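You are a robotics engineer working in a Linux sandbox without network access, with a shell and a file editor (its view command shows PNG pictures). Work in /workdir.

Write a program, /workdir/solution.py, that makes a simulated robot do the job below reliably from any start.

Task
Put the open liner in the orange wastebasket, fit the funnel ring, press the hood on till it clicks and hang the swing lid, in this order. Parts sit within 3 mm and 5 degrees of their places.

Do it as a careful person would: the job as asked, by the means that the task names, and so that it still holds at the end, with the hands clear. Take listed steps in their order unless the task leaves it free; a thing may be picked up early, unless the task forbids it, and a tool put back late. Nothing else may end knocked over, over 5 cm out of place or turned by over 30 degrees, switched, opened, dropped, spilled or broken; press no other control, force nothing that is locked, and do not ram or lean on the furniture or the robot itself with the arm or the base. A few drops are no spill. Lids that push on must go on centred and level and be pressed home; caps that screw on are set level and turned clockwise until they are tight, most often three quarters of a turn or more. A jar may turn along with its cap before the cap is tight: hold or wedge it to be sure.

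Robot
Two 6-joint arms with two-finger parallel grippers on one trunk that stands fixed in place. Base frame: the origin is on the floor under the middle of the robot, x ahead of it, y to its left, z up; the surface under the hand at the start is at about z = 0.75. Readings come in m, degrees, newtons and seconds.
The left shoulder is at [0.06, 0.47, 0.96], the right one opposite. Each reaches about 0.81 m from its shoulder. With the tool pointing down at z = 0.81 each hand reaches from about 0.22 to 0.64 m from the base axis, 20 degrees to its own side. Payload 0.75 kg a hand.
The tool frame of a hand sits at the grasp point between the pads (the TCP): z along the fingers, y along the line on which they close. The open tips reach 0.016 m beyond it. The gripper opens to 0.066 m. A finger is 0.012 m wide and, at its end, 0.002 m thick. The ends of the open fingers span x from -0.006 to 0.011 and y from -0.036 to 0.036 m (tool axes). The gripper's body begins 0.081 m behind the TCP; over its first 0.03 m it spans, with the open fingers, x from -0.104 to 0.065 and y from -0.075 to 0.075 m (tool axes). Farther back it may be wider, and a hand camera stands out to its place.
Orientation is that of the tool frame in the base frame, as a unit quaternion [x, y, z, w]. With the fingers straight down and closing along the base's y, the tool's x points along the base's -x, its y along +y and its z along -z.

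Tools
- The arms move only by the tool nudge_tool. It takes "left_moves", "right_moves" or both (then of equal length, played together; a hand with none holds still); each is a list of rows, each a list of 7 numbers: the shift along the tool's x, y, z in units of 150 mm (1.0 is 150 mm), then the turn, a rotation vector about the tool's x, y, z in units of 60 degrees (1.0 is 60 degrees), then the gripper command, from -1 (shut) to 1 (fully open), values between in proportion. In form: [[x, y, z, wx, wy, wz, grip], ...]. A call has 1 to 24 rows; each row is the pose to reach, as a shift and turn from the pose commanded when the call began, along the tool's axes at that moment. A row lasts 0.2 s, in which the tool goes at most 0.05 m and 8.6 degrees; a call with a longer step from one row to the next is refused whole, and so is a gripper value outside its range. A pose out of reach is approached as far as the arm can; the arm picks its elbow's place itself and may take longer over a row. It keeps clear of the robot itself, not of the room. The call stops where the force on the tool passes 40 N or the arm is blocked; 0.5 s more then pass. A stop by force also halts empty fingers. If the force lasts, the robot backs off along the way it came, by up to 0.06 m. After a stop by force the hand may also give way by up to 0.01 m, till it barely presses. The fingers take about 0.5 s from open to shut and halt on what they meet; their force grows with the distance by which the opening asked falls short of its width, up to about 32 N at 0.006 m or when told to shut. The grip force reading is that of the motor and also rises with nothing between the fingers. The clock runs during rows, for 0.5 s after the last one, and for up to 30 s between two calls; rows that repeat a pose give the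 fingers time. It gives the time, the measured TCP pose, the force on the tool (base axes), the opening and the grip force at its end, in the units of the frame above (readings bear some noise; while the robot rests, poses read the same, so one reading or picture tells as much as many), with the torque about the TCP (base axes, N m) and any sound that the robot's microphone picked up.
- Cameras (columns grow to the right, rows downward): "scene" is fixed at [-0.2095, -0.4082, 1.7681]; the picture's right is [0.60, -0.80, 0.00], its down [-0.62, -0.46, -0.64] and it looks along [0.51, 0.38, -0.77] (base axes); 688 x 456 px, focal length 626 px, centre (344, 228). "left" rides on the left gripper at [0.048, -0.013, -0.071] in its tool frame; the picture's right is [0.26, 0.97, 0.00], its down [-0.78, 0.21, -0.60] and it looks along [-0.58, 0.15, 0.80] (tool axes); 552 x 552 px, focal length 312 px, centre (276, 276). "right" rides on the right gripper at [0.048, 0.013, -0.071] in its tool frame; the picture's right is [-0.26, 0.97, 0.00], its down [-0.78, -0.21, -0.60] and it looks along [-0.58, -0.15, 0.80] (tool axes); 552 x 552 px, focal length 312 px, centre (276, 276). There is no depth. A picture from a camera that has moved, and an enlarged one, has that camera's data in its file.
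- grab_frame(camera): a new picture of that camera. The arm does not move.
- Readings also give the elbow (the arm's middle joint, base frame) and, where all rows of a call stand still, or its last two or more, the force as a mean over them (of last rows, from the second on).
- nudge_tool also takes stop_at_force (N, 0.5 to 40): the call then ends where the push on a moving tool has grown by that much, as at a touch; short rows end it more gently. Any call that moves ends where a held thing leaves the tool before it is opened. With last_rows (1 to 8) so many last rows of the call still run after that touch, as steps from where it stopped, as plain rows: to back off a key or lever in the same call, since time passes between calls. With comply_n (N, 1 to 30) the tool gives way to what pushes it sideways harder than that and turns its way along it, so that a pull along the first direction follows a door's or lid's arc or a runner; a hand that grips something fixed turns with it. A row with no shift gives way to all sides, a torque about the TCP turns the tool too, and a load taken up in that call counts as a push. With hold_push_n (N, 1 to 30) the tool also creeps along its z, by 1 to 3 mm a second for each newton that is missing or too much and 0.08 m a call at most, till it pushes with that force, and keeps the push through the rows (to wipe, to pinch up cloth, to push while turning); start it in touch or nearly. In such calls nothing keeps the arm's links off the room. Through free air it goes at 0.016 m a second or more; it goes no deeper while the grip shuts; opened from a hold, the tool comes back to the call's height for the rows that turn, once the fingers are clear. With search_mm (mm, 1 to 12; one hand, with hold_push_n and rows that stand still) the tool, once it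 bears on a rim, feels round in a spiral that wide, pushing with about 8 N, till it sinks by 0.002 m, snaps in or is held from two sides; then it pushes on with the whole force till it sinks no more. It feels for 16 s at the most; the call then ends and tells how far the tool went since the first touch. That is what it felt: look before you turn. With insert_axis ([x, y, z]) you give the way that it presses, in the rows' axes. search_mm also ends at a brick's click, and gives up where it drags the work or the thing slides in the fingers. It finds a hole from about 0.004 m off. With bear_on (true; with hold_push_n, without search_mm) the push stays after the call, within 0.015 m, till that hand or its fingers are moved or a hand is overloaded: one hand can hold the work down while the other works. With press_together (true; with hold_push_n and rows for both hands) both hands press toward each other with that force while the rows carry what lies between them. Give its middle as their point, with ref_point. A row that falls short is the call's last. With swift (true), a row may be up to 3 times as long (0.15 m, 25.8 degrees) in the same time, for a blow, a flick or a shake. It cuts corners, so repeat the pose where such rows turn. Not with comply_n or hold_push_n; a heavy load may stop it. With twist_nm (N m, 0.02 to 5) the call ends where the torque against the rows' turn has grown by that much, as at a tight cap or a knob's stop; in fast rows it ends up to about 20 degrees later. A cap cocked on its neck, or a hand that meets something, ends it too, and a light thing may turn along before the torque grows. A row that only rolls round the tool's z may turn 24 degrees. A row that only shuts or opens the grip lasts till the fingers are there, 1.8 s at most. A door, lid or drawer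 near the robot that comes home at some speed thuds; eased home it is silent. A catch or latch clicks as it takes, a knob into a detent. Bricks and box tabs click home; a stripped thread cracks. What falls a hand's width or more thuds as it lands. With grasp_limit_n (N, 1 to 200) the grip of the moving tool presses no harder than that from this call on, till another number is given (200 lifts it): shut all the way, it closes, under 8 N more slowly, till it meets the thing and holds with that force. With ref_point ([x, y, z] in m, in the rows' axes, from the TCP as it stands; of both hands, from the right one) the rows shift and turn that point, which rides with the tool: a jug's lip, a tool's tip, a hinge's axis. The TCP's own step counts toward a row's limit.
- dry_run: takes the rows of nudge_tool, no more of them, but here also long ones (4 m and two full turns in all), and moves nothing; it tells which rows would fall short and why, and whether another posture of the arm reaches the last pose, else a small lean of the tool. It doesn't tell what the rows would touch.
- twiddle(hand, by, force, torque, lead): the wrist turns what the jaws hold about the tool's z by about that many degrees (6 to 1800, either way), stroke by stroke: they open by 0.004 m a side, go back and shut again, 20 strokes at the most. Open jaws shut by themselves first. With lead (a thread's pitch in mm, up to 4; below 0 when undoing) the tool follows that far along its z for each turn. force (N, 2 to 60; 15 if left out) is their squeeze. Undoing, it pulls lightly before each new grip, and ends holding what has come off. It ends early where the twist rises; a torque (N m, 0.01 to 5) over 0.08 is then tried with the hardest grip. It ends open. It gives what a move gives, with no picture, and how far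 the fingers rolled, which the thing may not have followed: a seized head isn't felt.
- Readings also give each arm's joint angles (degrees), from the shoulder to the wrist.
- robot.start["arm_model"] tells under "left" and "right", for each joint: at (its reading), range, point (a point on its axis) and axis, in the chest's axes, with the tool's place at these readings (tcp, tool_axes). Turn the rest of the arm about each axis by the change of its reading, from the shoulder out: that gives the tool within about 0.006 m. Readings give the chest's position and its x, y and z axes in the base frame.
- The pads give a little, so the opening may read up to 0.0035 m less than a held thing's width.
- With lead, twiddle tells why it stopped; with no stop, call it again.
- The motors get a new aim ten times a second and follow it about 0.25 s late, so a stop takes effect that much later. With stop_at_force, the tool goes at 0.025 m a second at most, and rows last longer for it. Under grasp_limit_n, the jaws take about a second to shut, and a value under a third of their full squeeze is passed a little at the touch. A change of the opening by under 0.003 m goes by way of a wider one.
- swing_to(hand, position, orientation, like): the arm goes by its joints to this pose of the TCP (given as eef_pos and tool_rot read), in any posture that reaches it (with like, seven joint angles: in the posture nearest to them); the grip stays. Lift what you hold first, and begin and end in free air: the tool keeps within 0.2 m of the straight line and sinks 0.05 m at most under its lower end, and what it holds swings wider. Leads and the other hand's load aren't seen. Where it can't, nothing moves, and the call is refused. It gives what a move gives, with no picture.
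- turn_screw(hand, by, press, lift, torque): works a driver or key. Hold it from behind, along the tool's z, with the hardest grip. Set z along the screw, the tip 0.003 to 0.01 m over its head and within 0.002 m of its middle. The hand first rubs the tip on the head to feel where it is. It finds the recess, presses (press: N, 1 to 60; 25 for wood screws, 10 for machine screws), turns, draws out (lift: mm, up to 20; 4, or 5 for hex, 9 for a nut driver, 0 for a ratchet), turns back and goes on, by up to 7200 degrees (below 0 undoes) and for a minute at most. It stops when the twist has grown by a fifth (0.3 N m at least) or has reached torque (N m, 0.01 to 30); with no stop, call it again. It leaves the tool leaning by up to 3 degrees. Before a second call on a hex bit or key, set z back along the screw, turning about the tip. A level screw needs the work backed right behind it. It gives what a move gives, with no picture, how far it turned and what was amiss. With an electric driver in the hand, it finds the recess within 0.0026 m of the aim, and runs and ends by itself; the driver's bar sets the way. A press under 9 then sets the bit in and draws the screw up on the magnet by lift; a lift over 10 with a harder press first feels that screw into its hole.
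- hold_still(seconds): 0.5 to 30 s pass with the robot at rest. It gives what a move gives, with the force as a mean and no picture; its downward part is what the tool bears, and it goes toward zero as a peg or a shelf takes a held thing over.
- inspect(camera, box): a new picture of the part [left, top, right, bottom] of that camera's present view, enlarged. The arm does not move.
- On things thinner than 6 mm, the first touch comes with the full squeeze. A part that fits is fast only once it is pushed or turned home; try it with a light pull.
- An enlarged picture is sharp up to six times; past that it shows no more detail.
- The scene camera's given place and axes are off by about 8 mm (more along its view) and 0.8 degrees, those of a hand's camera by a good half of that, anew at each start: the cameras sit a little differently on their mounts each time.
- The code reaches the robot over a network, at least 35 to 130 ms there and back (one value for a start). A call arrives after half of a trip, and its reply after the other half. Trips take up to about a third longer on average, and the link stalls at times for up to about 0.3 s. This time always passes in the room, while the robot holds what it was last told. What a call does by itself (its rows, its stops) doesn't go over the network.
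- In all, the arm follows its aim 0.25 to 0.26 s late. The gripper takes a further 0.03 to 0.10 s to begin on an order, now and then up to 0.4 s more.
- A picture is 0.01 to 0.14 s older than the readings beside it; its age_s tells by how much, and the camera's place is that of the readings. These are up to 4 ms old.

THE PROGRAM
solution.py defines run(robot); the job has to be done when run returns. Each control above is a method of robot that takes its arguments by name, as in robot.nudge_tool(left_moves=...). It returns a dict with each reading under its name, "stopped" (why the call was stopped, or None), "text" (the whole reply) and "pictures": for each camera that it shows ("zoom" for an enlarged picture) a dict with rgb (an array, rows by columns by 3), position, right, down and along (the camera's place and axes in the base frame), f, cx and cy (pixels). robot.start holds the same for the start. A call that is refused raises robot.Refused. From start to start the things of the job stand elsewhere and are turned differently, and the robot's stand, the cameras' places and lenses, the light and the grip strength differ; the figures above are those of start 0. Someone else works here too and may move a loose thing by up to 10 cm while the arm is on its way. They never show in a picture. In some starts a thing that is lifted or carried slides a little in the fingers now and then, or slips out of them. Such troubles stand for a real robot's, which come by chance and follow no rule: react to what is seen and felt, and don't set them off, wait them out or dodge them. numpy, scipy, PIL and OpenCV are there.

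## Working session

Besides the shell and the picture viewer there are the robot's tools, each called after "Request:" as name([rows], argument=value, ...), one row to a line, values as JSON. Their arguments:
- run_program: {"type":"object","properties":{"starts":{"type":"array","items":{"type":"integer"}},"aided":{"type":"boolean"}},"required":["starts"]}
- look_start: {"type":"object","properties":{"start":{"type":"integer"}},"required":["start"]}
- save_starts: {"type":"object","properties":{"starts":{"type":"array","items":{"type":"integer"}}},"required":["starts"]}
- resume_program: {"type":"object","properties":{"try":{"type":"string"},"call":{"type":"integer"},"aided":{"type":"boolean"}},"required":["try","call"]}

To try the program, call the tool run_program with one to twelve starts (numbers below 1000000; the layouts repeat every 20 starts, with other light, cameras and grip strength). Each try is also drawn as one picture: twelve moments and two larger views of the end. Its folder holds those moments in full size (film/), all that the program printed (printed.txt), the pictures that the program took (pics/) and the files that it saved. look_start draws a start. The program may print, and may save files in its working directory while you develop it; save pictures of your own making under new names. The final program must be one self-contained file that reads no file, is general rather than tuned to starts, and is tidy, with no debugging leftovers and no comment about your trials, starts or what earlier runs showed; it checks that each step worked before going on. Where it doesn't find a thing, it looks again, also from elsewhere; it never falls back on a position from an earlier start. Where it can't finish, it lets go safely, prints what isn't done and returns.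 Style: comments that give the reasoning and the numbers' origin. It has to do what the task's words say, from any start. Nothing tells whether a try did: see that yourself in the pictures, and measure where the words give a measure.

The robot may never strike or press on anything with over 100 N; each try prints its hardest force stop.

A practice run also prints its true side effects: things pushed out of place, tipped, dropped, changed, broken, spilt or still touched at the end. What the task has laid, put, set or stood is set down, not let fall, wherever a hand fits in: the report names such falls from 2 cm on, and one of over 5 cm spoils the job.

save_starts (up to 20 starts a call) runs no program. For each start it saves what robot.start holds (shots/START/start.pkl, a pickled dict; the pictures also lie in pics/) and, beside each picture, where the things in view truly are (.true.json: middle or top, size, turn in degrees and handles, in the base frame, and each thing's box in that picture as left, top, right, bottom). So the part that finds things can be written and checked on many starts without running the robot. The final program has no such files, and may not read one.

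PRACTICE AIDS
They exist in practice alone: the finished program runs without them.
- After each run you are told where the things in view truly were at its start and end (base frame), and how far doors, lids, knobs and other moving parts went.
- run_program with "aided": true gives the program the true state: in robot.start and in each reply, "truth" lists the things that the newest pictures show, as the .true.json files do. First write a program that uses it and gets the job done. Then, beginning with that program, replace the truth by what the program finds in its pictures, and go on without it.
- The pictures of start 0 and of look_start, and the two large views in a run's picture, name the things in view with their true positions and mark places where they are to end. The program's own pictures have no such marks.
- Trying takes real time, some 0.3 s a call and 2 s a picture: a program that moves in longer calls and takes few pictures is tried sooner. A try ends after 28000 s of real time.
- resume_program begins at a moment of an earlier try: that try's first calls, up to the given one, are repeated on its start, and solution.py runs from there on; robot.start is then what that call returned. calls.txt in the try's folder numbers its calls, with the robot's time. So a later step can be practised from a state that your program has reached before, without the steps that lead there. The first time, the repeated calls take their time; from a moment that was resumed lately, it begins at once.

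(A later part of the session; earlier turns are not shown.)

```bash
cd /workdir && cat src/a_geometry.py
```

```text
"""Assembles a swing-lid wastebasket: liner, funnel ring, hood and lid, in this order.

The arms are soft and their readings are off by millimetres, while the fits are tight. So all
that counts is measured with the hands' cameras, by fitting the parts' outlines to the pictures:
one hand holds a part while the other watches it and the basket together. Each part is measured
again once it is let go, and is pushed to the middle or fitted anew if it does not sit right.

Poses are 4 x 4 matrices in the base frame; lengths are in m and angles in radians unless told.
"""

import collections
import contextlib
import copy
import itertools

import cv2
import numpy as np
from scipy.spatial.transform import Rotation

MM = 0.001
DEG = np.pi / 180
TABLE = 0.75  # height of the work surface, from the robot's description
HANDS = ("left", "right")


# ---------------------------------------------------------------- rigid motions

def pose(position=(0, 0, 0), turn=(0, 0, 0)):
    """4 x 4 pose from a position and a rotation vector."""
    result = np.eye(4)
    result[:3, :3] = Rotation.from_rotvec(turn).as_matrix()
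    result[:3, 3] = position
    return result


def shift(x=0.0, y=0.0, z=0.0):
    return pose((x, y, z))


def spin(x=0.0, y=0.0, z=0.0):
    return pose(turn=(x, y, z))


def inverse(frame):
    result = np.eye(4)
    result[:3, :3] = frame[:3, :3].T
    result[:3, 3] = -frame[:3, :3].T @ frame[:3, 3]
    return result


def apply(frame, points):
    return np.asarray(points) @ frame[:3, :3].T + frame[:3, 3]


def offset(frame, other):
    """Shift and rotation vector that lead from frame to other, in the frame's axes."""
    step = inverse(frame) @ other
    return np.r_[step[:3, 3], Rotation.from_matrix(step[:3, :3]).as_rotvec()]


def moved(frame, step):
    """The reverse of offset."""
    return frame @ pose(step[:3], step[3:])


def from_axes(x, y, z, position):
    """Pose from axes that are rounded, hence not quite square to each other."""
    return pose(position, Rotation.from_matrix(np.c_[x, y, z]).as_rotvec())


def heading(frame):
    return np.arctan2(frame[1, 0], frame[0, 0])


def same_way(frame, like):
    """The pose, or its half turn (after which all parts look the same), whichever is nearer to like."""
    return frame if frame[:3, 0] @ like[:3, 0] > 0 else frame @ spin(z=np.pi)


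def about(point, turn):
    """A turn by a rotation vector about a point."""
    return pose(point, turn) @ shift(*-np.asarray(point))


def unit(vectors):
    return vectors / np.maximum(np.linalg.norm(vectors, axis=-1, keepdims=True), 1e-12)


def dot(a, b):
    return (a * b).sum(-1)


# ---------------------------------------------------------------- shapes

def outline(half_x, half_y, z, radius=0):
    """Level rectangle, with rounded corners if a radius is given."""
    points = []
    for k, (sx, sy) in enumerate(((1, 1), (-1, 1), (-1, -1), (1, -1))):
        for angle in np.linspace(k, k + 1, 5 if radius else 1) * np.pi / 2:
            points.append((sx * (half_x - radius) + radius * np.cos(angle),
                           sy * (half_y - radius) + radius * np.sin(angle), z))
    return points


def skin(*loops):
    """Triangles that join each closed loop to the next."""
    return [triangle for a, b in zip(loops, loops[1:]) for i in range(len(a))
            for triangle in ((a[i - 1], a[i], b[i]), (a[i - 1], b[i], b[i - 1]))]


def cap(loop):
    return [(loop[0], a, b) for a, b in zip(loop[1:], loop[2:])]


def slab(x0, x1, top, bottom):
    """Prism along x; top and bottom give the y >= 0 half of its symmetric section."""
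    top, bottom = ([(-y, z) for y, z in half[::-1] if y > 0] + half for half in (top, bottom))
    ends = [[(x, y, z) for y, z in top + bottom[::-1]] for x in (x0, x1)]
    return skin(*ends) + [triangle for e in ends for i in range(len(top) - 1)
                          for triangle in cap([e[i], e[i + 1], e[-2 - i], e[-1 - i]])]


def rod(x0, x1, z, radius):
    ends = [[(x, radius * np.cos(a), z + radius * np.sin(a))
             for a in np.arange(14) * np.pi / 7] for x in (x0, x1)]
    return skin(*ends) + cap(ends[1])


def behind(triangles, eye, points):
    """Which points have a triangle between them and the eye."""
    rays, corners = points - eye, triangles - eye
    sides = np.cross(corners, np.roll(corners, -1, 1))
    volume = dot(sides[:, 0], corners[:, 2])
    a, b, c = (rays @ (sides[:, k] * np.sign(volume)[:, None]).T for k in range(3))
    # A point's own faces must not count, so the last 0.4 mm of the ray are left out.
    reach = 1 - 0.4 * MM / np.linalg.norm(rays, axis=1, keepdims=True)
    return ((a > 0) & (b > 0) & (c > 0) & (np.abs(volume) < (a + b + c) * reach)).any(1)


COMPASS = unit(np.array([way for way in itertools.product(range(-2, 3), repeat=3) if any(way)]))


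class Shape:
    """A part's surface and points every 3 mm along its edges.

    The origin is the middle of the part's foot, x runs along its long side. `painted` are the
    faces that show the part's colour from above; `slack` is how far the real part may differ.
    The arguments are in mm.
    """

    def __init__(self, name, colour, triangles, painted=None, slack=0.6):
        self.name, self.colour, self.slack = name, colour, slack * MM
        self.triangles, self.painted = np.array(triangles) * MM, np.array(painted or triangles) * MM
        self.take_size()
        wings = {}
        for triangle in self.triangles.round(7):
            for k in range(3):
                ends = tuple(sorted(map(tuple, (triangle[k - 2], triangle[k - 1]))))
                wings.setdefault(ends, []).append(triangle[k])
        samples = []
        for (a, b), tips in wings.items():
            a, span = np.array(a), np.subtract(b, a)
            along, tips = unit(span), np.array([tips[0], tips[-1]]) - a
            faces = unit(tips - np.outer(tips @ along, along))
            count = int(np.linalg.norm(span) / (3 * MM) + 0.5)
            if faces[0] @ faces[1] > -0.995:
                samples += [(a + span * (i + 0.5) / count, along, *faces) for i in range(count)]
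        self.points, self.along, self.face_a, self.face_b = np.array(samples).transpose(1, 0, 2)
        # The facets of something rounded show as an edge only on the contour.
        self.sharp = dot(self.face_a, self.face_b) > -0.75
        self.tints = np.full(len(self.points), colour, object)

    def take_size(self):
        self.size = np.abs(self.triangles).max((0, 1))
        self.extent = (self.triangles @ COMPASS.T).max((0, 1))

    def clearance(self, frame, points):
        """Least distance of points from the part's convex hull, when it is at this pose."""
        return (apply(inverse(frame), points) @ COMPASS.T - self.extent).max(1).min()

    def joined(self, other, frame, edges=True):
        """The basket's shape with a part fixed on top, whose colour is then the one to look for.

        The basket hides what is under 0.13 m. A ring's edges are dropped once it is covered,
        since the hood may have pushed it.
        """
        both = copy.copy(self)
        both.colour, both.painted = other.colour, apply(frame, other.painted)
        both.painted = both.painted[both.painted[:, :, 2].min(1) > 0.13]
        both.triangles = np.concatenate([self.triangles, apply(frame, other.triangles)])
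        both.take_size()
        added = {"points": apply(frame, other.points), "sharp": other.sharp, "tints": other.tints,
                 **{name: getattr(other, name) @ frame[:3, :3].T for name in ("along", "face_a", "face_b")}}
        old, new = self.tints != "white", (added["points"][:, 2] > 0.125) & edges
        for name, values in added.items():
            setattr(both, name, np.concatenate([getattr(self, name)[old], values[new]]))
        return both

    def visible(self, eye):
        """Indices of the edge points seen from eye, and which of them lie on a contour."""
        across = np.cross(self.along, self.points - eye)
        contour = dot(across, self.face_a) * dot(across, self.face_b) > 0
        index = np.flatnonzero(contour | self.sharp)
        index = index[~behind(self.triangles, eye, self.points[index])]
        return index, contour[index]


def make_shapes():
    """The five parts. The sizes (mm) were measured by fitting these forms to enlarged pictures."""
    foot, floor = outline(67.6, 54.6, 0, 8), outline(65, 52.5, 4, 5)
    rim = [outline(73.85 + out, 61.35 + out, 148.7 + up, 7.4 + out)
           for out, up in 1.5 * np.array([(np.cos(a), np.sin(a)) for a in np.linspace(0, np.pi, 6)])]
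    basket = cap(foot) + cap(floor) + skin(foot, *rim, floor)
    heel = [outline(60.5 - inset, 46.8 - inset, z, 3.5 - inset) for inset, z in ((2.5, 0), (0.7, 0.7), (0, 2.5))]
    mouth = outline(60.8, 47.5, 132, 3.5)
    liner = cap(heel[0]) + skin(*heel, mouth)
    section = [outline(*corner) for corner in (
        (75, 62.5, 25), (66.2, 53.7, 25), (66.2, 53.7, 22.5), (67.3, 54.8, 22.49),
        (44.5, 32.3, 0.8), (46.4, 34.4, 0), (69.3, 56.8, 22.5), (75, 62.5, 22.5))]
    ring, flange = skin(*section, section[0]), skin(*section[:2])
    section = [outline(*corner) for corner in (
        (79.2, 66.7, 0), (79.1, 66.6, 18), (59.2, 49.5, 18), (59.2, 49.5, 15.5),
        (76.5, 64, 15.5), (76.5, 64, 0))]
    gable = [(3.1, 46.3), (3.11, 51), (7.8, 56.8), (55.5, 18.01)]
    hood = skin(*section, section[0])
    lid = (slab(-58.2, 58.2, [(0, 30.8), (46, 2.6)], [(0, 27), (44.8, 0)])
           + slab(-21.6, 21.6, [(2.7, 44.2)], [(2.7, 29)]))
    for side in (1, -1):
        hood += slab(side * 59.3, side * 64.2, gable, [(y, 18) for y, _ in gable])
        lid += rod(side * 58.2, side * 68, 28.9, 2.4)
    return (Shape("wastebasket", "orange", basket), Shape("liner", "black", liner, liner + cap(mouth), slack=1.6),
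            Shape("funnel ring", "white", ring, flange), Shape("hood", "slate", hood),
            Shape("swing lid", "orange", lid))


BASKET, LINER, RING, HOOD, LID = make_shapes()
# The liner as seen from straight above: its mouth is wrinkled, but a patch on its floor shows sharply.
LINER_FLOOR = Shape("liner", "black", cap(outline(46, 33, 2, 5)), slack=1.6)
LINER_FLOOR.triangles, LINER_FLOOR.painted, LINER_FLOOR.size = LINER.triangles, LINER.painted, LINER.size

TIP = shift(3 * MM, 0, 16 * MM)  # middle of the fingers' end in the tool frame
# Points on the gripper's hull: the body as the robot's description gives it, fingers, camera and wrist.
HULL = np.array([(x, y, z) for x in (-0.104, -0.02, 0.065) for y in (-0.075, 0, 0.075) for z in (-0.081, -0.111)]
                + [(x, y, -0.036) for x in (-0.023, 0.021) for y in (-0.045, 0.045)]
                + [(0.06, 0, -0.06), (0, 0, -0.16), (0, 0, -0.21)])
# More closely set points on what faces the work: the fingers' rail, the body and the camera's front.
UNDERSIDE = np.concatenate([
    np.linspace((x0, side * y, z0), (x1, side * y, z1), 8) for side in (-1, 0, 1)
    for x0, x1, y, z0, z1 in ((-34, 21, 75, -72, -72), (-104, -34, 30, -81, -81), (30, 66, 32, -84, -57))]) * MM
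# The hand as it really is, for tight places: the hull's corners are empty, and the wrist is 8 cm thick.
BULK = np.concatenate([UNDERSIDE, UNDERSIDE[::2] - (0, 0, 0.04), HULL[HULL[:, 2] > -0.04], [
    (0.04 * np.cos(a), 0.04 * np.sin(a), z) for a in np.arange(8) * np.pi / 4 for z in (-0.16, -0.22)]])
# A finger's outline as its own camera sees it, in the tool frame with y counted from the
# pad: the back, the end and the front edge. Triangulated from pictures at several openings.
FINGER_EDGES = np.array([[(15.4, 16.4, -18), (9.1, 2.1, 14)],
                         [(7.6, 0.4, 16), (-0.9, 0.4, 16)],
                         [(-3.1, 0.7, 11), (-15.6, 4.1, -25)]]) * MM


def gripper_surface(opening):
    """Triangles that wrap the fingers and the hand a little generously, in the tool frame."""
    def section(x0, x1, y0, y1, z):
        return [(x0, y0, z), (x1, y0, z), (x1, y1, z), (x0, y1, z)]

    finger = [section(-3.5, 10, -0.7, 3, 17.3), section(-15.5, 17, 0, 18.5, -18),
              section(-23, 21, 0, 32, -36), section(-34, 21, 0, 42, -72)]
    finger = np.array(skin(*finger) + cap(finger[0])) + (0, opening / 2 / MM, 0)
    body = [section(-34, 21, -75, 75, -72), section(-45, 30, -75, 75, -115),
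            section(-30, 30, -30, 30, -116), section(-30, 30, -30, 30, -220)]
    return np.concatenate([finger, finger * (1, -1, 1), skin(*body) + cap(body[0])]) * MM
```

```bash
cd /workdir && cat src/b_vision.py
```

```text
# ---------------------------------------------------------------- pictures

def sample(image, pixels):
    """Bilinear lookup; pixels has the shape (rows, columns, 2)."""
    return cv2.remap(image, pixels.astype(np.float32), None, cv2.INTER_LINEAR,
                     borderMode=cv2.BORDER_REPLICATE)


def soft_step(value, low, high):
    """-1 up to low, +1 from high on."""
    return np.clip(2 * (value - low) / (high - low) - 1, -1, 1)


class Body:
    """Something whose pose is estimated: a camera, or a part with its shape.

    `doubt` holds the standard deviations of the pose along and about its own axes.
    """

    def __init__(self, frame, doubt, shape=None):
        self.pose, self.doubt, self.shape = frame, np.array(doubt, float), shape


STANDING = (0.05, 0.05, 0.2 * MM, 0.1 * DEG, 0.1 * DEG, 0.5)  # free only on its support
FIXED = (0.01 * MM,) * 3 + (0.01 * DEG,) * 3
WIDE_SEARCH = (30, 18, 11, 7, 5, 3, 2.5)


def colour_cast(data):
    """A camera's rendering of grey: in a wide view, most of the bright pixels are the grey table's."""
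    rgb = data["rgb"].reshape(-1, 3) + 4.0
    bright = rgb[rgb.mean(1) > 0.7 * np.percentile(rgb.mean(1), 90)]
    return np.median(bright / bright.mean(1, keepdims=True), 0)


class Picture:
    """A picture, its camera, and the grippers (triangles in the camera's frame) that hide things."""

    def __init__(self, data, camera, screens=(), cast=1):
        self.rgb, self.camera, self.screens, self.cast = data["rgb"], camera, list(screens), cast
        self.focal = data["f"]
        self.centre = np.array([data["cx"], data["cy"]]) - 0.5  # pixel centres are whole numbers
        self.limit = np.array(self.rgb.shape[1::-1])
        # The root evens out the noise and lifts edges in the dark parts.
        root = cv2.GaussianBlur(np.sqrt(self.rgb.astype(np.float32) / 255 + 0.01), (0, 0), 0.9)
        self.slope = [cv2.Sobel(root, cv2.CV_32F, *order) / 8 for order in ((1, 0), (0, 1))]
        self.noise = float(np.median(np.linalg.norm(self.slope[0], axis=2)))
        self.colours = {}

    def pixels(self, points):
        """Points of the camera's frame in the picture."""
        return self.centre + self.focal * points[..., :2] / np.maximum(points[..., 2:], 1 * MM)

    def paint(self, triangles, scale=1.0, corner=(0, 0), size=None):
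        """Mask of triangles (camera frame), scaled and cut out from corner on."""
        size = np.ceil(self.limit * scale).astype(int) if size is None else size
        mask = np.zeros(size[::-1], np.uint8)
        corners = (self.pixels(triangles) + 0.5) * scale - 0.5 - corner
        for triangle in np.round(np.clip(corners, -1e5, 1e5) * 8).astype(np.int32):
            cv2.fillConvexPoly(mask, triangle, 1, shift=3)
        return mask

    def colour(self, name):
        """Map from -1 to 1 of how much a pixel looks like the named colour."""
        if not self.colours:
            rgb = (cv2.GaussianBlur(self.rgb.astype(np.float32), (0, 0), 1.2) + 4) / np.float32(self.cast)
            # The light's strength comes from the grey table: it fills most of the picture's
            # dull (chroma under 0.2) and not dark pixels.
            light = rgb.mean(2)
            dull = (np.ptp(rgb, axis=2) < 0.2 * rgb.max(2)) & (light > 0.6 * np.percentile(light, 85))
            rgb /= np.median(rgb[dull], 0) if dull.any() else light.mean()
            red, green, blue = rgb.transpose(2, 0, 1)
            light = rgb.mean(2)
            around = cv2.medianBlur(np.uint8(np.clip(light * 120, 0, 255)), 41) / np.float32(120)
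            self.colours = {
                "orange": np.minimum(soft_step(np.log(red / green), 0.12, 0.4), soft_step(red, 0.2, 0.4)),
                "black": -soft_step(red, 0.45, 0.8),
                "slate": np.minimum(soft_step(np.log(blue / red), 0.03, 0.2), -soft_step(blue, 1.0, 1.3)),
                "white": np.minimum(soft_step(light / np.maximum(around, 0.85), 1.0, 1.2),
                                    -soft_step(np.abs(np.log(red / blue)), 0.2, 0.4))}
        return self.colours[name]

    def scale(self, body):
        """Pixels for a metre at the body."""
        return self.focal / np.linalg.norm(apply(body.pose, (0, 0, 0.8 * body.shape.size[2])) - self.camera.pose[:3, 3])

    def grain(self, body):
        """The unit in which the body's edges are judged: a pixel, or more if it is close or enlarged."""
        return max(1.0, body.shape.slack * self.scale(body) / 1.3)

    def uncertainty(self, body):
        """By how many pixels the doubts about body and camera may put an edge off."""
        spreads = np.array([body.doubt[0], body.doubt[3:].max() * body.shape.size.max() / 2, self.camera.doubt[0]])
        return np.linalg.norm([*spreads * self.scale(body), self.camera.doubt[3] * self.focal])

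    def edges(self, body, others, reach, vote=False):
        """Looks for the body's edges within reach pixels of where its pose puts them.

        Returns the edge points that should show (body frame), the edges' normals in the
        picture, the pixels found, their weights (0: none found) and the contour flags.
        """
        shape, view = body.shape, inverse(self.camera.pose) @ body.pose
        index, contour = shape.visible(inverse(view)[:3, 3])
        points = apply(view, shape.points[index])
        pixels = self.pixels(points)
        along, inward = (unit(self.pixels(apply(view, shape.points[index] + 0.1 * MM * way[index])) - pixels)
                         for way in (shape.along, shape.face_a + shape.face_b))
        normal = along[:, ::-1] * (-1, 1)
        normal *= np.where(dot(normal, inward) > 0, -1, 1)[:, None]
        shown = (points[:, 2] > 0.02) & ((pixels > 3) & (pixels < self.limit - 4)).all(1)
        # An edge that only just peeps out from behind something would be taken for that thing's edge.
        beside = points + 3 * shape.slack * np.c_[normal, np.zeros(len(normal))]
        for screen in self.screens + [apply(inverse(self.camera.pose) @ other.pose, other.shape.triangles)
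                                      for other in others if other is not body]:
            for spots in (points, beside):
                shown[shown] = ~behind(screen, np.zeros(3), spots[shown])
        index, contour, pixels, along, normal = (values[shown] for values in (index, contour, pixels, along, normal))
        if not len(index):
            return np.zeros((0, 3)), pixels, pixels, np.zeros(0), contour
        steps = np.arange(-reach, reach + 0.25, 0.5)
        line = pixels[:, None] + normal[:, None] * steps[:, None]
        # Three parallel lines are averaged, against the grain.
        slope = np.stack([sum(sample(s, line + k * along[:, None]) for k in (-2, 0, 2)) / 3
                          for s in self.slope], -1)
        strength, stray = (np.linalg.norm(dot(slope, way[:, None, None]), axis=2) for way in (normal, along))
        middle = strength[:, 1:-1]
        peak = ((middle > strength[:, :-2]) & (middle >= strength[:, 2:])
                & (middle > 2.5 * stray[:, 1:-1]) & (middle > 0.002 + 1.5 * self.noise))
        merit = peak * np.minimum(middle / 0.03, 1)  # an edge counts fully from a slope of 0.03 a pixel on
        # On a contour, an edge at which the part's colour ends counts thrice as much as a shadow's or a glint's.
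        for tint in set(shape.tints[index]):
            mine = contour & (shape.tints[index] == tint)
            drop = sum(np.sign(k) * sample(self.colour(tint), line[:, 1:-1] - k * normal[:, None])
                       for k in (-4, -2, 2, 4))
            merit[mine] *= np.clip(drop[mine] / 3, 0, 1) * 0.67 + 0.33
        # Rims have edges side by side, and the nearest one is often the wrong one. So a wide search
        # first lets all points vote for a common shift, and then takes the edges nearest to that.
        expected, spread = np.zeros((len(index), 1)), reach
        if vote:
            shifts = np.array(list(itertools.product(np.linspace(-0.8, 0.8, 21) * reach, repeat=2)))
            shifts = shifts[np.linalg.norm(shifts, axis=1) < 0.81 * reach]
            nearness = np.exp(-(np.subtract.outer(steps[1:-1], steps) / (0.15 * reach)) ** 2)
            ballots = (merit[:, :, None] * nearness[None]).max(1) * np.where(contour, 1, 0.5)[:, None]
            votes = np.take_along_axis(ballots, np.round(2 * (normal @ shifts.T + reach)).astype(int), 1).sum(0)
            expected = normal @ shifts[np.argmax(votes * (1 - 0.1 * dot(shifts, shifts) / reach ** 2))][:, None]
            spread = reach / 2
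        merit = merit * np.exp(-2 * ((steps[1:-1] - expected) / spread) ** 2)
        best, rows = merit.argmax(1) + 1, np.arange(len(index))
        a, b, c = (strength[rows, best + k] for k in (-1, 0, 1))
        distance = steps[best] + np.clip(0.25 * (a - c) / np.minimum(a - 2 * b + c, -1e-9), -0.5, 0.5)
        weight = (merit.max(1) > 0) * np.minimum(b / 0.03, 1)
        return shape.points[index], normal, pixels + normal * distance[:, None], weight, contour

    def support(self, body, others=()):
        """Share of the body's contour that an edge confirms, and how many points show."""
        points, normal, found, weight, contour = self.edges(body, others, 3 * self.grain(body))
        miss = dot(self.pixels(apply(inverse(self.camera.pose) @ body.pose, points)) - found, normal)
        hits = (weight > 0) & (np.abs(miss) < 1.3 * self.grain(body))
        return (hits[contour].mean() if contour.any() else 0.0), int(contour.sum())


def fit(pictures, parts, reaches=WIDE_SEARCH):
    """Moves cameras and parts, each as its doubt allows, till the parts' edges meet the pictures'.

    Gauss-Newton on the distances across the edges, with Cauchy weights against clutter.
    Each entry of reaches is one new search for the edges, that many grains wide if the doubts
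    call for as much.
    """
    bodies = list({id(b): b for b in [p.camera for p in pictures] + list(parts)}.values())
    slot = {id(body): slice(6 * k, 6 * k + 6) for k, body in enumerate(bodies)}
    priors = [body.pose for body in bodies]
    stiffness = np.concatenate([body.doubt for body in bodies]) ** -2.0
    for reach in reaches:
        matches = []
        for picture, part in itertools.product(pictures, parts):
            grain = picture.grain(part)
            width = min(reach * grain, max(3 * grain, 2.5 * picture.uncertainty(part)))
            matches.append((picture, part, grain, width, picture.edges(part, parts, width, vote=width > 5 * grain)))
        for _ in range(3):
            hessian = np.diag(stiffness)
            gradient = stiffness * np.concatenate([offset(a, b.pose) for a, b in zip(priors, bodies)])
            for picture, part, grain, width, (points, normal, found, weight, contour) in matches:
                view = inverse(picture.camera.pose) @ part.pose
                seen = apply(view, points)
                miss = dot(picture.pixels(seen) - found, normal)
                pull = np.c_[normal, -dot(normal, seen[:, :2]) / seen[:, 2]] * picture.focal / seen[:, 2:]
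                own = pull @ view[:3, :3]
                jacobian = np.zeros((len(points), len(gradient)))
                jacobian[:, slot[id(picture.camera)]] = -np.c_[pull, np.cross(seen, pull)]
                jacobian[:, slot[id(part)]] = np.c_[own, np.cross(points, own)]
                # Neighbouring points err alike, so each counts as a reading good to 2 grains only.
                trust = weight * np.where(contour, 1, 0.5) / (1 + (4 * miss / width) ** 2) / (2 * grain) ** 2
                hessian += jacobian.T @ (jacobian * trust[:, None])
                gradient += jacobian.T @ (miss * trust)
            step = -np.linalg.solve(hessian, gradient)
            for body in bodies:
                body.pose = moved(body.pose, step[slot[id(body)]])


def agreement(pictures, body, others):
    """Share of the body's contour, over all pictures, that an edge confirms."""
    shares, counts = np.array([picture.support(body, others) for picture in pictures]).T
    return shares @ counts / max(counts.sum(), 1)


def guesses(picture, shape, rests, region, count=4):
    """The poses on the table at which the shape's colour and outline suit the picture best.

    A mask of the shape, ringed by a band that should have another colour, is slid over
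    the colour map at a third of the size. Perspective changes the mask, so it is drawn
    anew for each 7 cm cell of the region ((x0, x1), (y0, y1)) and each 15 degrees.
    """
    scale, margin, cell = 1 / 3, 150, 0.07
    colour = cv2.resize(picture.colour(shape.colour), None, fx=scale, fy=scale, interpolation=cv2.INTER_AREA)
    for screen in picture.screens:
        colour[picture.paint(screen, scale, size=np.array(colour.shape[::-1])) > 0] = 0
    colour = np.pad(colour, margin)
    to_camera, found = inverse(picture.camera.pose), []
    axes = [np.linspace(low + cell / 2, high - cell / 2, max(1, round((high - low) / cell)))
            for low, high in region]
    for (x, y), rest in itertools.product(itertools.product(*axes), rests):
        top = apply(shift(x, y, TABLE) @ rest, shape.painted.reshape(-1, 3))
        middle = apply(to_camera, np.array([x, y, top[:, 2].mean()]))
        spot = picture.pixels(middle)
        if middle[2] < 0.1 or (spot < 0).any() or (spot > picture.limit).any():
            continue
        slide = int(0.7 * cell * picture.focal * scale / middle[2]) + 1
        for yaw in np.arange(0, 180 if rest[2, 2] ** 2 > 0.99 else 360, 15) * DEG:
            view = to_camera @ shift(x, y, TABLE) @ spin(z=yaw) @ rest
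            pixels = picture.pixels(apply(view, shape.triangles.reshape(-1, 3))) * scale
            corner = np.floor(pixels.min(0)).astype(int) - 5
            size = np.ceil(pixels.max(0)).astype(int) + 5 - corner
            low, high = corner + margin - slide, corner + margin + size + slide
            if (low < 0).any() or (high > colour.shape[::-1]).any():
                continue
            window = colour[low[1]:high[1], low[0]:high[0]]
            if (window > 0).mean() < 0.03:
                break
            mask = picture.paint(apply(view, shape.painted), scale, corner, size)
            band = cv2.dilate(mask, np.ones((7, 7), np.uint8)) - mask
            score = cv2.matchTemplate(window, np.float32(mask / mask.sum() - band / band.sum()), cv2.TM_CCORR)
            _, best, _, at = cv2.minMaxLoc(score)
            ray = picture.camera.pose[:3, :3] @ np.r_[
                (spot + (np.array(at) - slide) / scale - picture.centre) / picture.focal, 1]
            eye = picture.camera.pose[:3, 3]
            place = eye + ray * (top[:, 2].mean() - eye[2]) / min(ray[2], -0.05)
            found.append((best / 2, shift(place[0], place[1], TABLE) @ spin(z=yaw) @ rest))
    chosen = []
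    for score, frame in sorted(found, key=lambda entry: -entry[0]):
        if score > 0.2 and len(chosen) < count and all(
                np.linalg.norm(frame[:3, 3] - other[:3, 3]) > 0.03 or abs(frame[:3, 0] @ other[:3, 0]) < 0.85
                or frame[:3, 2] @ other[:3, 2] < 0.85 for other in chosen):
            chosen.append(frame)
    return chosen


def colour_match(picture, part):
    """How well the part's colour fills its painted faces and ends at their border (up to 1)."""
    mask = picture.paint(apply(inverse(picture.camera.pose) @ part.pose, part.shape.painted))
    band = cv2.dilate(mask, np.ones((13, 13), np.uint8)) - mask
    for screen in picture.screens:
        free = 1 - picture.paint(screen)
        mask, band = mask * free, band * free
    if not mask.any() or not band.any():
        return 0.0
    colour = picture.colour(part.shape.colour)
    return float(colour[mask > 0].mean() - colour[band > 0].mean()) / 2


def colour_share(picture, part, others):
    """The share of points on the part's painted faces that have its colour, of those that show."""
    to_camera = inverse(picture.camera.pose)
    weights = np.array([mix for mix in itertools.product(range(1, 7), repeat=3) if sum(mix) == 8]) / 8
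    points = apply(to_camera @ part.pose, weights @ part.shape.painted).reshape(-1, 3)
    points = points[((picture.pixels(points) > 0) & (picture.pixels(points) < picture.limit)).all(1)]
    for screen in picture.screens + [apply(to_camera @ body.pose, body.shape.triangles) for body in (part, *others)]:
        points = points[~behind(screen, np.zeros(3), points)]
    if not len(points):
        return 0.0
    return (sample(picture.colour(part.shape.colour), picture.pixels(points)[None]) > -0.4).mean()


def recognise(picture, shape, region, expected=(), rests=(np.eye(4),)):
    """The best fit of a shape that lies on the table within the region, or None.

    A thing of like colour, such as the flat spare bag, fits a piece of the contour only, or
    only if the camera is turned by more than the arm can err. The picture's camera is left at
    the pose that goes with the fit.
    """
    camera, best = picture.camera.pose, (0, None, picture.camera.pose)
    for guess in [*expected, *guesses(picture, shape, rests, region)]:
        picture.camera.pose, part = camera, Body(guess, STANDING, shape)
        fit([picture], [part])
        (support, count), colour = picture.support(part), colour_match(picture, part)
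        whole = shape.visible((inverse(part.pose) @ picture.camera.pose)[:3, 3])[1].sum()
        turn = np.linalg.norm(offset(camera, picture.camera.pose)[3:])
        if support > 0.68 and support * count > whole / 2 and colour > 0.35 and turn < 7.5 * DEG:
            best = max(best, (support + colour / 4, part, picture.camera.pose), key=lambda entry: entry[0])
    picture.camera.pose = best[2]
    return best[1]


def camera_mount(hand, data):
    """Pose in the tool frame of a hand's camera, corrected by where its open fingers show.

    The camera sits some mm off its given place; the fingers are the reference that counts.
    data is a picture with fully open fingers; the nominal place is from the robot's description.
    """
    side = 1 if hand == "left" else -1
    nominal = from_axes((side * 0.2566, 0.9665, 0), (-0.7756, side * 0.206, -0.5968),
                        (-0.5768, side * 0.1529, 0.8025), (0.048, -side * 0.0125, -0.0715))
    picture = Picture(data, None)
    light = cv2.GaussianBlur(np.sqrt(picture.rgb.max(2).astype(np.float32) / 255), (0, 0), 1)
    points, along = [], []
    for finger, ((a, b), count) in itertools.product((1, -1), zip(FINGER_EDGES, (24, 8, 24))):
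        points += list((np.linspace(a, b, count) + (0, 0.033, 0)) * (1, finger, 1))
        along += [(b - a) * (finger, 1, finger) / 100] * count
    points, along = np.array(points), np.array(along)

    def project(error, points=points):
        return picture.pixels(apply(inverse(shift(*error[:3]) @ nominal @ spin(*error[3:])), points))

    error = np.zeros(6)
    outward = unit(project(error, points + along) - project(error))[:, ::-1] * (-1, 1)
    grid = np.array(list(itertools.product(range(-12, 13), range(-10, 11), range(-12, 13, 2)))) * MM
    pixels = project(error, points - grid[:, None])
    contrast = sample(light, pixels + 3 * outward) - sample(light, pixels - 3 * outward)
    error[:3] = grid[np.clip(contrast, -0.15, 0.15).mean(1).argmax()]
    stiffness = np.array((10 * MM,) * 3 + (0.7 * DEG,) * 3) ** -2.0
    for reach in (5, 3, 3):
        steps = np.arange(-reach, reach + 0.1, 0.25)
        line = project(error)[:, None] + outward[:, None] * steps[:, None]
        rise = sample(light, line + 0.75 * outward[:, None]) - sample(light, line - 0.75 * outward[:, None])
        miss = steps[rise.argmax(1)]
        trust = (rise.max(1) > 0.04) / (1 + (3 * miss / reach) ** 2)
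        jacobian = np.array([dot(project(error + 1e-5 * e) - project(error), outward) / 1e-5 for e in np.eye(6)])
        error += np.linalg.solve(jacobian * trust @ jacobian.T + np.diag(stiffness),
                                 jacobian @ (trust * miss) - stiffness * error)
    confirmed = (rise.max(1) > 0.04) & (np.abs(miss) < 1.1)
    return shift(*error[:3]) @ nominal @ spin(*error[3:]), confirmed.reshape(2, -1).mean(1).min()
```

```bash
cd /workdir && cat src/c_arm.py src/d_rig.py
```

```text
# ---------------------------------------------------------------- arms

class Linkage:
    """Kinematics of one arm, sized from robot.start["arm_model"].

    The six angles turn about z, y, y, z, y, z of an arm that points straight up at zero.
    """

    def __init__(self, start, hand):
        model = start["arm_model"][hand]
        chest = from_axes(*start["chest axes"], start["chest position"])
        joints = [0, 1, 3, 4, 5, 6]  # the model's third joint is a dummy without travel
        _, shoulder, elbow, _, wrist, _ = np.array(model["point"])[joints]
        self.base = chest @ shift(*shoulder)
        self.upper, self.fore, self.palm = np.linalg.norm(
            np.diff([shoulder, elbow, wrist, model["tcp"]], axis=0), axis=1)
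        # The upper arm is cranked forward; the left arm counts its three rolls the other way.
        self.crank = np.arccos(unit(elbow - shoulder)[2]) - model["at"][1] * DEG
        mirror = np.sign(model["axis"][0][2])
        self.limits = np.sort(np.array(model["range"])[joints].T * (mirror, 1, 1, mirror, 1, mirror), 0) * DEG

    def frames(self, angles):
        """Frames after each of the six joints; the last one is the tool's."""
        a = angles
        steps = (spin(z=a[0]), spin(y=a[1]),
                 pose(self.upper * np.array([np.sin(self.crank), 0, np.cos(self.crank)]), (0, a[2], 0)),
                 spin(z=a[3]), pose((0, 0, self.fore), (0, a[4], 0)), pose((0, 0, self.palm), (0, 0, a[5])))
        return list(itertools.accumulate(steps, np.matmul, initial=self.base))[1:]

    def tool(self, angles):
        return self.frames(angles)[-1]

    def levers(self, angles):
        """The lever that a downward force at the tool has on each joint."""
        frames = self.frames(angles)
        return np.array([frame[:3, axis] @ np.cross((frames[5] - frame)[:3, 3], (0, 0, -1))
                         for frame, axis in zip(frames, (2, 1, 1, 2, 1, 2))])

    def angles(self, tool):
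        """Joint angles with the elbow up and the wrist bent down, or None out of reach."""
        tool = inverse(self.base) @ tool
        x, y, z = tool[:3, 3] - self.palm * tool[:3, 2]
        bend = (x * x + y * y + z * z - self.upper ** 2 - self.fore ** 2) / (2 * self.upper * self.fore)
        if abs(bend) > 1.01:
            return None
        bend = np.arccos(np.clip(bend, -1, 1))
        waist = np.arctan2(y, x)
        lean = (np.arctan2(np.hypot(x, y), z)
                - np.arctan2(self.fore * np.sin(bend), self.upper + self.fore * np.cos(bend)))
        wrist = (spin(y=-lean - bend) @ spin(z=-waist) @ tool)[:3, :3]
        return np.array([waist, lean - self.crank, bend + self.crank, np.arctan2(wrist[1, 2], wrist[0, 2]),
                         np.arccos(np.clip(wrist[2, 2], -1, 1)), np.arctan2(wrist[2, 1], -wrist[2, 0])])

    def solve(self, tool):
        """As angles, but None also near a joint's limit, the stretched arm or the robot's body."""
        angles = self.angles(tool)
        if angles is None or angles[2] < self.crank + 12 * DEG or angles[4] < 15 * DEG:
            return None
        # The robot keeps its hands off its platform and its arms' feet; the bounds are those of dry_run.
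        x, y, z = apply(tool, HULL).T
        from_foot = np.hypot(x - self.base[0, 3], y - self.base[1, 3])
        if (((x < 0.195) & (z < 0.835)) | ((from_foot < 0.11) & (z < 1))).any():
            return None
        return angles if ((angles > self.limits[0] + 7 * DEG) & (angles < self.limits[1] - 7 * DEG)).all() else None


class Trouble(Exception):
    """A step did not work out; the text says how."""


class Collision(Trouble):
    """An arm has run into something."""


# The joints are soft and have friction. Measured: each gives by SAG for a metre of lever, and
# slides only while its command leads by LEAD, plus LEAD_BY_LEVER for a metre of lever.
SAG = np.array([0, 2.05, 1.43, 1.6, 1.6, 0]) * DEG
LEAD = np.array([0.28, 0, 0.2, 0.2, 0.18, 0.35]) * DEG
LEAD_BY_LEVER = np.array([0, 1.45, 1.1, 0, 0, 0]) * DEG
FULL_OPENING = 0.066
DOWN = spin(y=np.pi)  # fingers down, closing along y
PARKING = (0.24, 0.45, 1.14)  # high, and ahead of the shoulder (left hand; mirrored for the right)


class Hand:
    """One arm. All poses here are true ones: the readings are corrected by `error`."""

    def __init__(self, rig, name):
        self.rig, self.name = rig, name
        self.side = 1 if name == "left" else -1
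        self.linkage = Linkage(rig.reading, name)
        self.error = np.zeros(6)  # true minus read joint angles, learnt from the pictures
        self.aim = self.read()  # joint angles last asked for
        self.bias, self.drag = np.zeros(6), np.zeros(6)  # sag and friction beyond the model, here and now
        self.opening = FULL_OPENING  # opening last commanded
        self.caution = 1  # weight of firmness and clearance in the choice of grips; it grows with each mishap
        self.reserve = 28 * DEG  # the elbow's least bend in a plan; this much leaves 2 cm of reach
        self.mount, self.mount_quality = camera_mount(name, rig.reading["pictures"][name])
        self.cast = colour_cast(rig.reading["pictures"][name])

    def as_read(self):
        reading = self.rig.reading
        return pose(reading[self.name + "_eef_pos"], Rotation.from_quat(reading[self.name + "_tool_rot"]).as_rotvec())

    def read(self):
        return self.linkage.angles(self.as_read())

    def tool(self):
        return self.linkage.tool(self.read() + self.error)

    def width(self):
        return self.rig.reading[self.name + "_gripper_width"]

    def looking(self, eye, target, up):
        """Tool pose that puts the camera at eye, with the target 18 degrees above the picture's
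        middle, where the fingers do not hide it."""
        along = unit(np.subtract(target, eye))
        right = unit(np.cross(along, up))
        return from_axes(right, np.cross(along, right), along, eye) @ spin(x=-18 * DEG) @ inverse(self.mount)

    def angles_for(self, tool):
        angles = self.linkage.angles(tool)
        if angles is None:
            raise Trouble(f"a pose is out of the {self.name} hand's reach")
        return angles - self.error

    def sag(self, angles):
        return SAG * self.linkage.levers(angles)

    def rows(self, path):
        """Rows for nudge_tool that lead through these joint angles, with the sag made good."""
        origin, *tools = (self.linkage.tool(angles - self.sag(angles)) for angles in (self.aim, *path))
        return [[*map(float, offset(origin, tool) / np.repeat([0.15, 60 * DEG], 3)),
                 2 * float(self.opening) / FULL_OPENING - 1] for tool in tools]

    def play(self, path, back_off=True):
        """Goes through these joint angles, a row each; after a collision it goes back the way it came."""
        way = np.array([self.aim, *path])
        try:
            for k in range(0, len(path), 24):
                self.rig.send({self: path[k:k + 24]})
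        except Collision:
            if back_off:
                passed = max(1, np.abs(way - self.read()).max(1).argmin())
                self.play(self.timed([self.aim, *way[:passed][::-1]], 0.5), False)
            raise

    def timed(self, corners, pace):
        """Joint angles for each 0.2 s along the corners, at pace times 0.15 m and 35 degrees a second."""
        path = np.concatenate([corners[:1]] + [np.linspace(a, b, 9)[1:] for a, b in zip(corners, corners[1:])])
        tools = [self.linkage.tool(angles) for angles in path]
        steps = np.array([offset(a, b) for a, b in zip(tools, tools[1:])]).reshape(-1, 2, 3)
        clock = np.r_[0, np.cumsum((np.linalg.norm(steps, axis=2) / (0.03, 7 * DEG)).max(1) / pace + 1e-6)]
        ticks = np.linspace(0, clock[-1], int(clock[-1]) + 2)[1:]
        return np.array([np.interp(ticks, clock, joint) for joint in path.T]).T

    def move(self, waypoints, pace=1.0):
        self.play(self.timed([self.aim, *waypoints], pace))

    def go(self, tool, pace=1.0):
        self.move([self.angles_for(tool)], pace)

    def glide(self, tool, pace=0.5):
        """As go, but in a straight line."""
        start = self.tool()
        self.move([self.angles_for(moved(start, offset(start, tool) * share))
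                   for share in (0.25, 0.5, 0.75, 1)], pace)

    def drawn_back(self, tool):
        """The waypoint over a pose, and nearer to the shoulder, by which the hand comes and goes, if it is in reach."""
        homeward = 0.03 * unit((self.linkage.base - tool)[:2, 3])
        ways = [self.linkage.solve(shift(*homeward, up) @ tool) for up in (0.11, 0.07, 0.04)]
        return [angles - self.error for angles in ways if angles is not None][:1]

    def park(self):
        parking = self.angles_for(shift(*np.multiply(PARKING, (1, self.side, 1))) @ DOWN)
        if np.abs(parking - self.aim)[:5].max() > 3 * DEG:
            low = self.tool()[2, 3] < 1.08
            self.move(self.drawn_back(self.tool()) * int(low) + [np.r_[parking[:5], self.aim[5]]])
        # Rows count from the robot's last command, which a stop leaves unknown. Free air tells it.
        if np.abs(self.aim - self.read()).max() > 1.5 * DEG:
            print("  resync", (self.aim - self.read()) / DEG)  #D
            self.aim = self.read()
        self.bias, self.drag = np.zeros(6), np.zeros(6)

    def retreat(self):
        """Parks from wherever a mishap has left the hand."""
        if self.tool()[2, 3] < 0.96:
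            self.glide(self.tool() @ shift(z=-0.035), 0.2)
        self.park()

    def visit(self, tool):
        """Goes to a pose by way of the parking place, where the wide hand has room to roll."""
        self.park()
        goal = self.angles_for(tool)
        self.move([np.r_[self.aim[:5], goal[5]]], 1.2)
        self.move(self.drawn_back(tool) + [goal])

    def grip(self, opening):
        self.opening = opening
        self.play([self.aim] * 4)

    def step(self, goal, pace, free):
        """A precise move to joint angles, good to about 1 mm. The command leads each joint by what
        its friction takes, and lets off at the end, or the joint would creep on.

        What a move through free air misses by goes half into the next one's lead.
        """
        here = self.read()
        course = np.sign(goal - here) * (np.abs(goal - here) > 0.08 * DEG)
        lead = self.bias + course * (LEAD + LEAD_BY_LEVER * np.abs(self.linkage.levers(goal)) + self.drag)
        path = [here, *self.timed([here, goal], pace), goal, goal, goal]
        self.play([angles + lead for angles in path] + [goal + self.bias])
        if free:
            miss = np.clip(goal - self.read(), -0.6 * DEG, 0.6 * DEG) * (np.abs(goal - here) > 0.25 * DEG) / 4
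            self.bias, self.drag = self.bias + miss, self.drag + course * miss

    def follow(self, tool, pace=0.1, free=False):
        """Goes precisely along a straight line, in steps of 25 mm at most."""
        start = self.tool()
        way = offset(start, tool)
        for share in np.linspace(0, 1, int(np.linalg.norm(way[:3]) / 0.025) + 2)[1:]:
            self.step(self.angles_for(moved(start, way * share)), pace, free)

    def land(self, tool, pace=0.2):
        """As follow, through free air, with up to three more steps to get within 0.8 mm sideways."""
        for _ in range(4):
            self.follow(tool, pace, free=True)
            if np.linalg.norm((self.tool() - tool)[:3, 3] * (1, 1, 0.5)) < 0.8 * MM:
                break


# ---------------------------------------------------------------- seeing with the hands

WORK_AREA = ((0.14, 0.7), (-0.77, 0.63))
# Camera places and the points looked at (left hand; mirrored for the right) for searching the
# table: high, and on the robot's side of the clutter at the back.
LOOKOUTS = [((0.25, 0.42, 1.24), (0.38, 0.4, 0.76)), ((0.25, 0.22, 1.24), (0.4, 0.16, 0.78)),
            ((0.32, 0.1, 1.2), (0.44, -0.02, 0.83)), ((0.38, 0.3, 1.24), (0.5, 0.25, 0.78)),
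            ((0.18, 0.3, 1.2), (0.26, 0.2, 0.78)), ((0.36, 0.55, 1.22), (0.45, 0.58, 0.76))]
UNCALIBRATED = (0.01,) * 3 + (3 * DEG,) * 3
CALIBRATED = (4 * MM,) * 3 + (1.2 * DEG,) * 3


class Rig:
    """The robot, its hands and what is known about the parts' places."""

    def __init__(self, robot):
        self.robot, self.reading = robot, robot.start
        self.hands = [Hand(self, name) for name in HANDS]
        self.left, self.right = self.hands
        self.spots = []  # x, y and yaw of each place where a part has stood
        self.spot_of = {}  # part's name -> index of its present spot
        self.leeway = (0.05, 15 * DEG)  # a part that seems farther off its spot has been moved; wide till calibrated
        self.snapped = False  # whether the microphone has heard something snap home
        self.sightings = []  # (hand, read joint angles, index of the spot, part in the tool frame)

    def other(self, hand):
        return self.right if hand is self.left else self.left

    def place(self, shape):
        x, y, yaw = self.spots[self.spot_of[shape.name]]
        return shift(x, y, TABLE) @ spin(z=yaw)

    def new_spot(self, shape, frame):
        """Notes that a part has come to stand elsewhere."""
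        self.spot_of[shape.name] = len(self.spots)
        self.spots.append(np.r_[frame[:2, 3], heading(frame)])

    def send(self, paths):
        """Moves one hand or both; paths gives the joint angles for each of their rows."""
        rows = {hand.name + "_moves": hand.rows(path) for hand, path in paths.items()}
        try:
            self.reading = self.robot.nudge_tool(**rows)
        except self.robot.Refused as refusal:
            raise Trouble(f"a move was refused ({refusal})") from None
        self.snapped |= "snap" in str(self.reading.get("heard"))
        stop = self.reading["stopped"] or ""
        short = any(np.abs(path[-1] - hand.read()).max() > 8 * DEG for hand, path in paths.items())
        for hand, path in paths.items():
            # After a stop, or a row that fell short, the robot's command is where the tool is.
            hand.aim = hand.read() + hand.sag(hand.read()) if stop or short else np.array(path[-1])
            hand.caution += bool(stop)
        if stop or short:
            kind = Collision if "blocked" in stop or "force" in stop else Trouble
            raise kind(f"a move ended early ({stop or 'out of reach'})")

    def rest(self, seconds=0.5):
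        self.reading = self.robot.hold_still(seconds=seconds)

    def picture(self, hand, around=None, radius=0.125):
        """A new picture of the hand's camera, enlarged to a ball around a point if one is given."""
        camera = hand.tool() @ hand.mount
        if around is None:
            data = self.robot.grab_frame(camera=hand.name)["pictures"][hand.name]
            if hand.mount_quality < 0.9 and hand.width() > FULL_OPENING - 0.6 * MM:
                hand.mount, hand.mount_quality = max(
                    (hand.mount, hand.mount_quality), camera_mount(hand.name, data), key=lambda m: m[1])
                camera = hand.tool() @ hand.mount
        else:
            lens = self.robot.start["pictures"][hand.name]
            size = len(lens["rgb"])
            x, y, z = apply(inverse(camera), around)
            half = int(np.clip(1.1 * lens["f"] * radius / z, 70, size / 2))
            u, v = np.clip(np.array([x, y]) * lens["f"] / z + size / 2, half, size - half).astype(int).tolist()
            box = [u - half, v - half, u + half, v + half]
            data = self.robot.inspect(camera=hand.name, box=box)["pictures"]["zoom"]
        known = sum(sighting[0] is hand for sighting in self.sightings) > 2
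        grippers = [apply(inverse(camera) @ h.tool(), gripper_surface(h.width())) for h in self.hands]
        return Picture(data, Body(camera, CALIBRATED if known else UNCALIBRATED), grippers, hand.cast)

    def calibrate(self):
        """Fits the joints' errors and the spots to the sightings so far.

        Constant joint offsets explain the readings' error to about 1 mm and 0.3 degrees.
        """
        spread = np.tile([0.8, 0.8, 0.8, 2.5, 2.5, 2.5], 2) * DEG

        def misfit(values):
            errors, spots = values[:12].reshape(2, 6), values[12:].reshape(-1, 3)
            return np.concatenate([values[:12] / spread] + [
                offset(shift(*spots[number, :2], TABLE) @ spin(z=spots[number, 2]),
                       hand.linkage.tool(angles + errors[self.hands.index(hand)]) @ seen)
                / np.repeat([1.5 * MM, 0.6 * DEG], 3) for hand, angles, number, seen in self.sightings])

        values = np.concatenate([hand.error for hand in self.hands] + self.spots)
        for _ in range(2):
            miss = misfit(values)
            weight = (1 + (miss / 2) ** 2) ** -0.25
            jacobian = np.array([misfit(values + 1e-6 * e) - miss for e in np.eye(len(values))]).T / 1e-6
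            values = values - np.linalg.lstsq(jacobian * weight[:, None], miss * weight, rcond=1e-9)[0]
        self.left.error, self.right.error = values[:12].reshape(2, 6)
        self.spots = list(values[12:].reshape(-1, 3))

    def record(self, hand, picture, part):
        """Learns from a part that stands upright on the table; returns its pose as this hand sees it."""
        name, seen = part.shape.name, part.pose
        if name in self.spot_of:
            seen = same_way(seen, self.place(part.shape))
            step = offset(self.place(part.shape), seen)
        if name not in self.spot_of or np.hypot(*step[:2]) > self.leeway[0] or abs(step[5]) > self.leeway[1]:
            self.new_spot(part.shape, seen)
        in_tool = hand.mount @ inverse(picture.camera.pose) @ seen
        self.sightings.append((hand, hand.read(), self.spot_of[name], in_tool))
        self.calibrate()
        picture.camera.pose = hand.tool() @ hand.mount
        print("  seen", hand.name, name, self.spot_of[name], fmt(offset(self.place(part.shape), hand.tool() @ in_tool)))  #D
        return hand.tool() @ in_tool

    def search(self, hand, shapes, looks=1):
        """Looks from one lookout after the other, at least `looks`, till all shapes are found.

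        Returns those that were not.
        """
        missing = list(shapes)
        self.other(hand).park()
        hand.park()
        for number, lookout in enumerate(LOOKOUTS):
            if not missing and number >= looks:
                break
            hand.opening = FULL_OPENING
            hand.go(hand.looking(*np.multiply(lookout, (1, hand.side, 1)), up=(-1, 0, 0)))
            picture = self.picture(hand)
            for shape in shapes:
                part = recognise(picture, shape, WORK_AREA, [self.place(shape)] if shape.name in self.spot_of else [])
                if part:
                    self.record(hand, picture, part)
                    missing = [other for other in missing if other is not shape]
        hand.park()
        return missing

    def relocate(self, hand, shape, picture):
        """Fits a part that should stand near its last place to the picture, and learns from that.

        Returns its pose as this hand sees it; the picture's camera is left to go with that pose.
        """
        last, camera, fits = self.place(shape), picture.camera.pose, []
        for x, y in ((0, 0), (1, 0), (-1, 0), (0, 1), (0, -1)):
            picture.camera.pose, part = camera, Body(last @ shift(0.01 * x, 0.01 * y), STANDING, shape)
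            fit([picture], [part])
            support, count = picture.support(part)
            print("  relocate %.2f/%d" % (support, count), fmt(offset(last, part.pose)))  #D
            fits.append((support * (count > 60), part, picture.camera.pose))
            if max(entry[0] for entry in fits) > (0.85 if len(fits) < 3 else 0.75):
                break
        support, part, picture.camera.pose = max(fits, key=lambda entry: entry[0])
        if support < 0.57 or np.abs(offset(last, part.pose)[:2]).max() > 0.025:
            raise Trouble(f"the {shape.name} is not where it was")
        return same_way(self.record(hand, picture, part), last)
```

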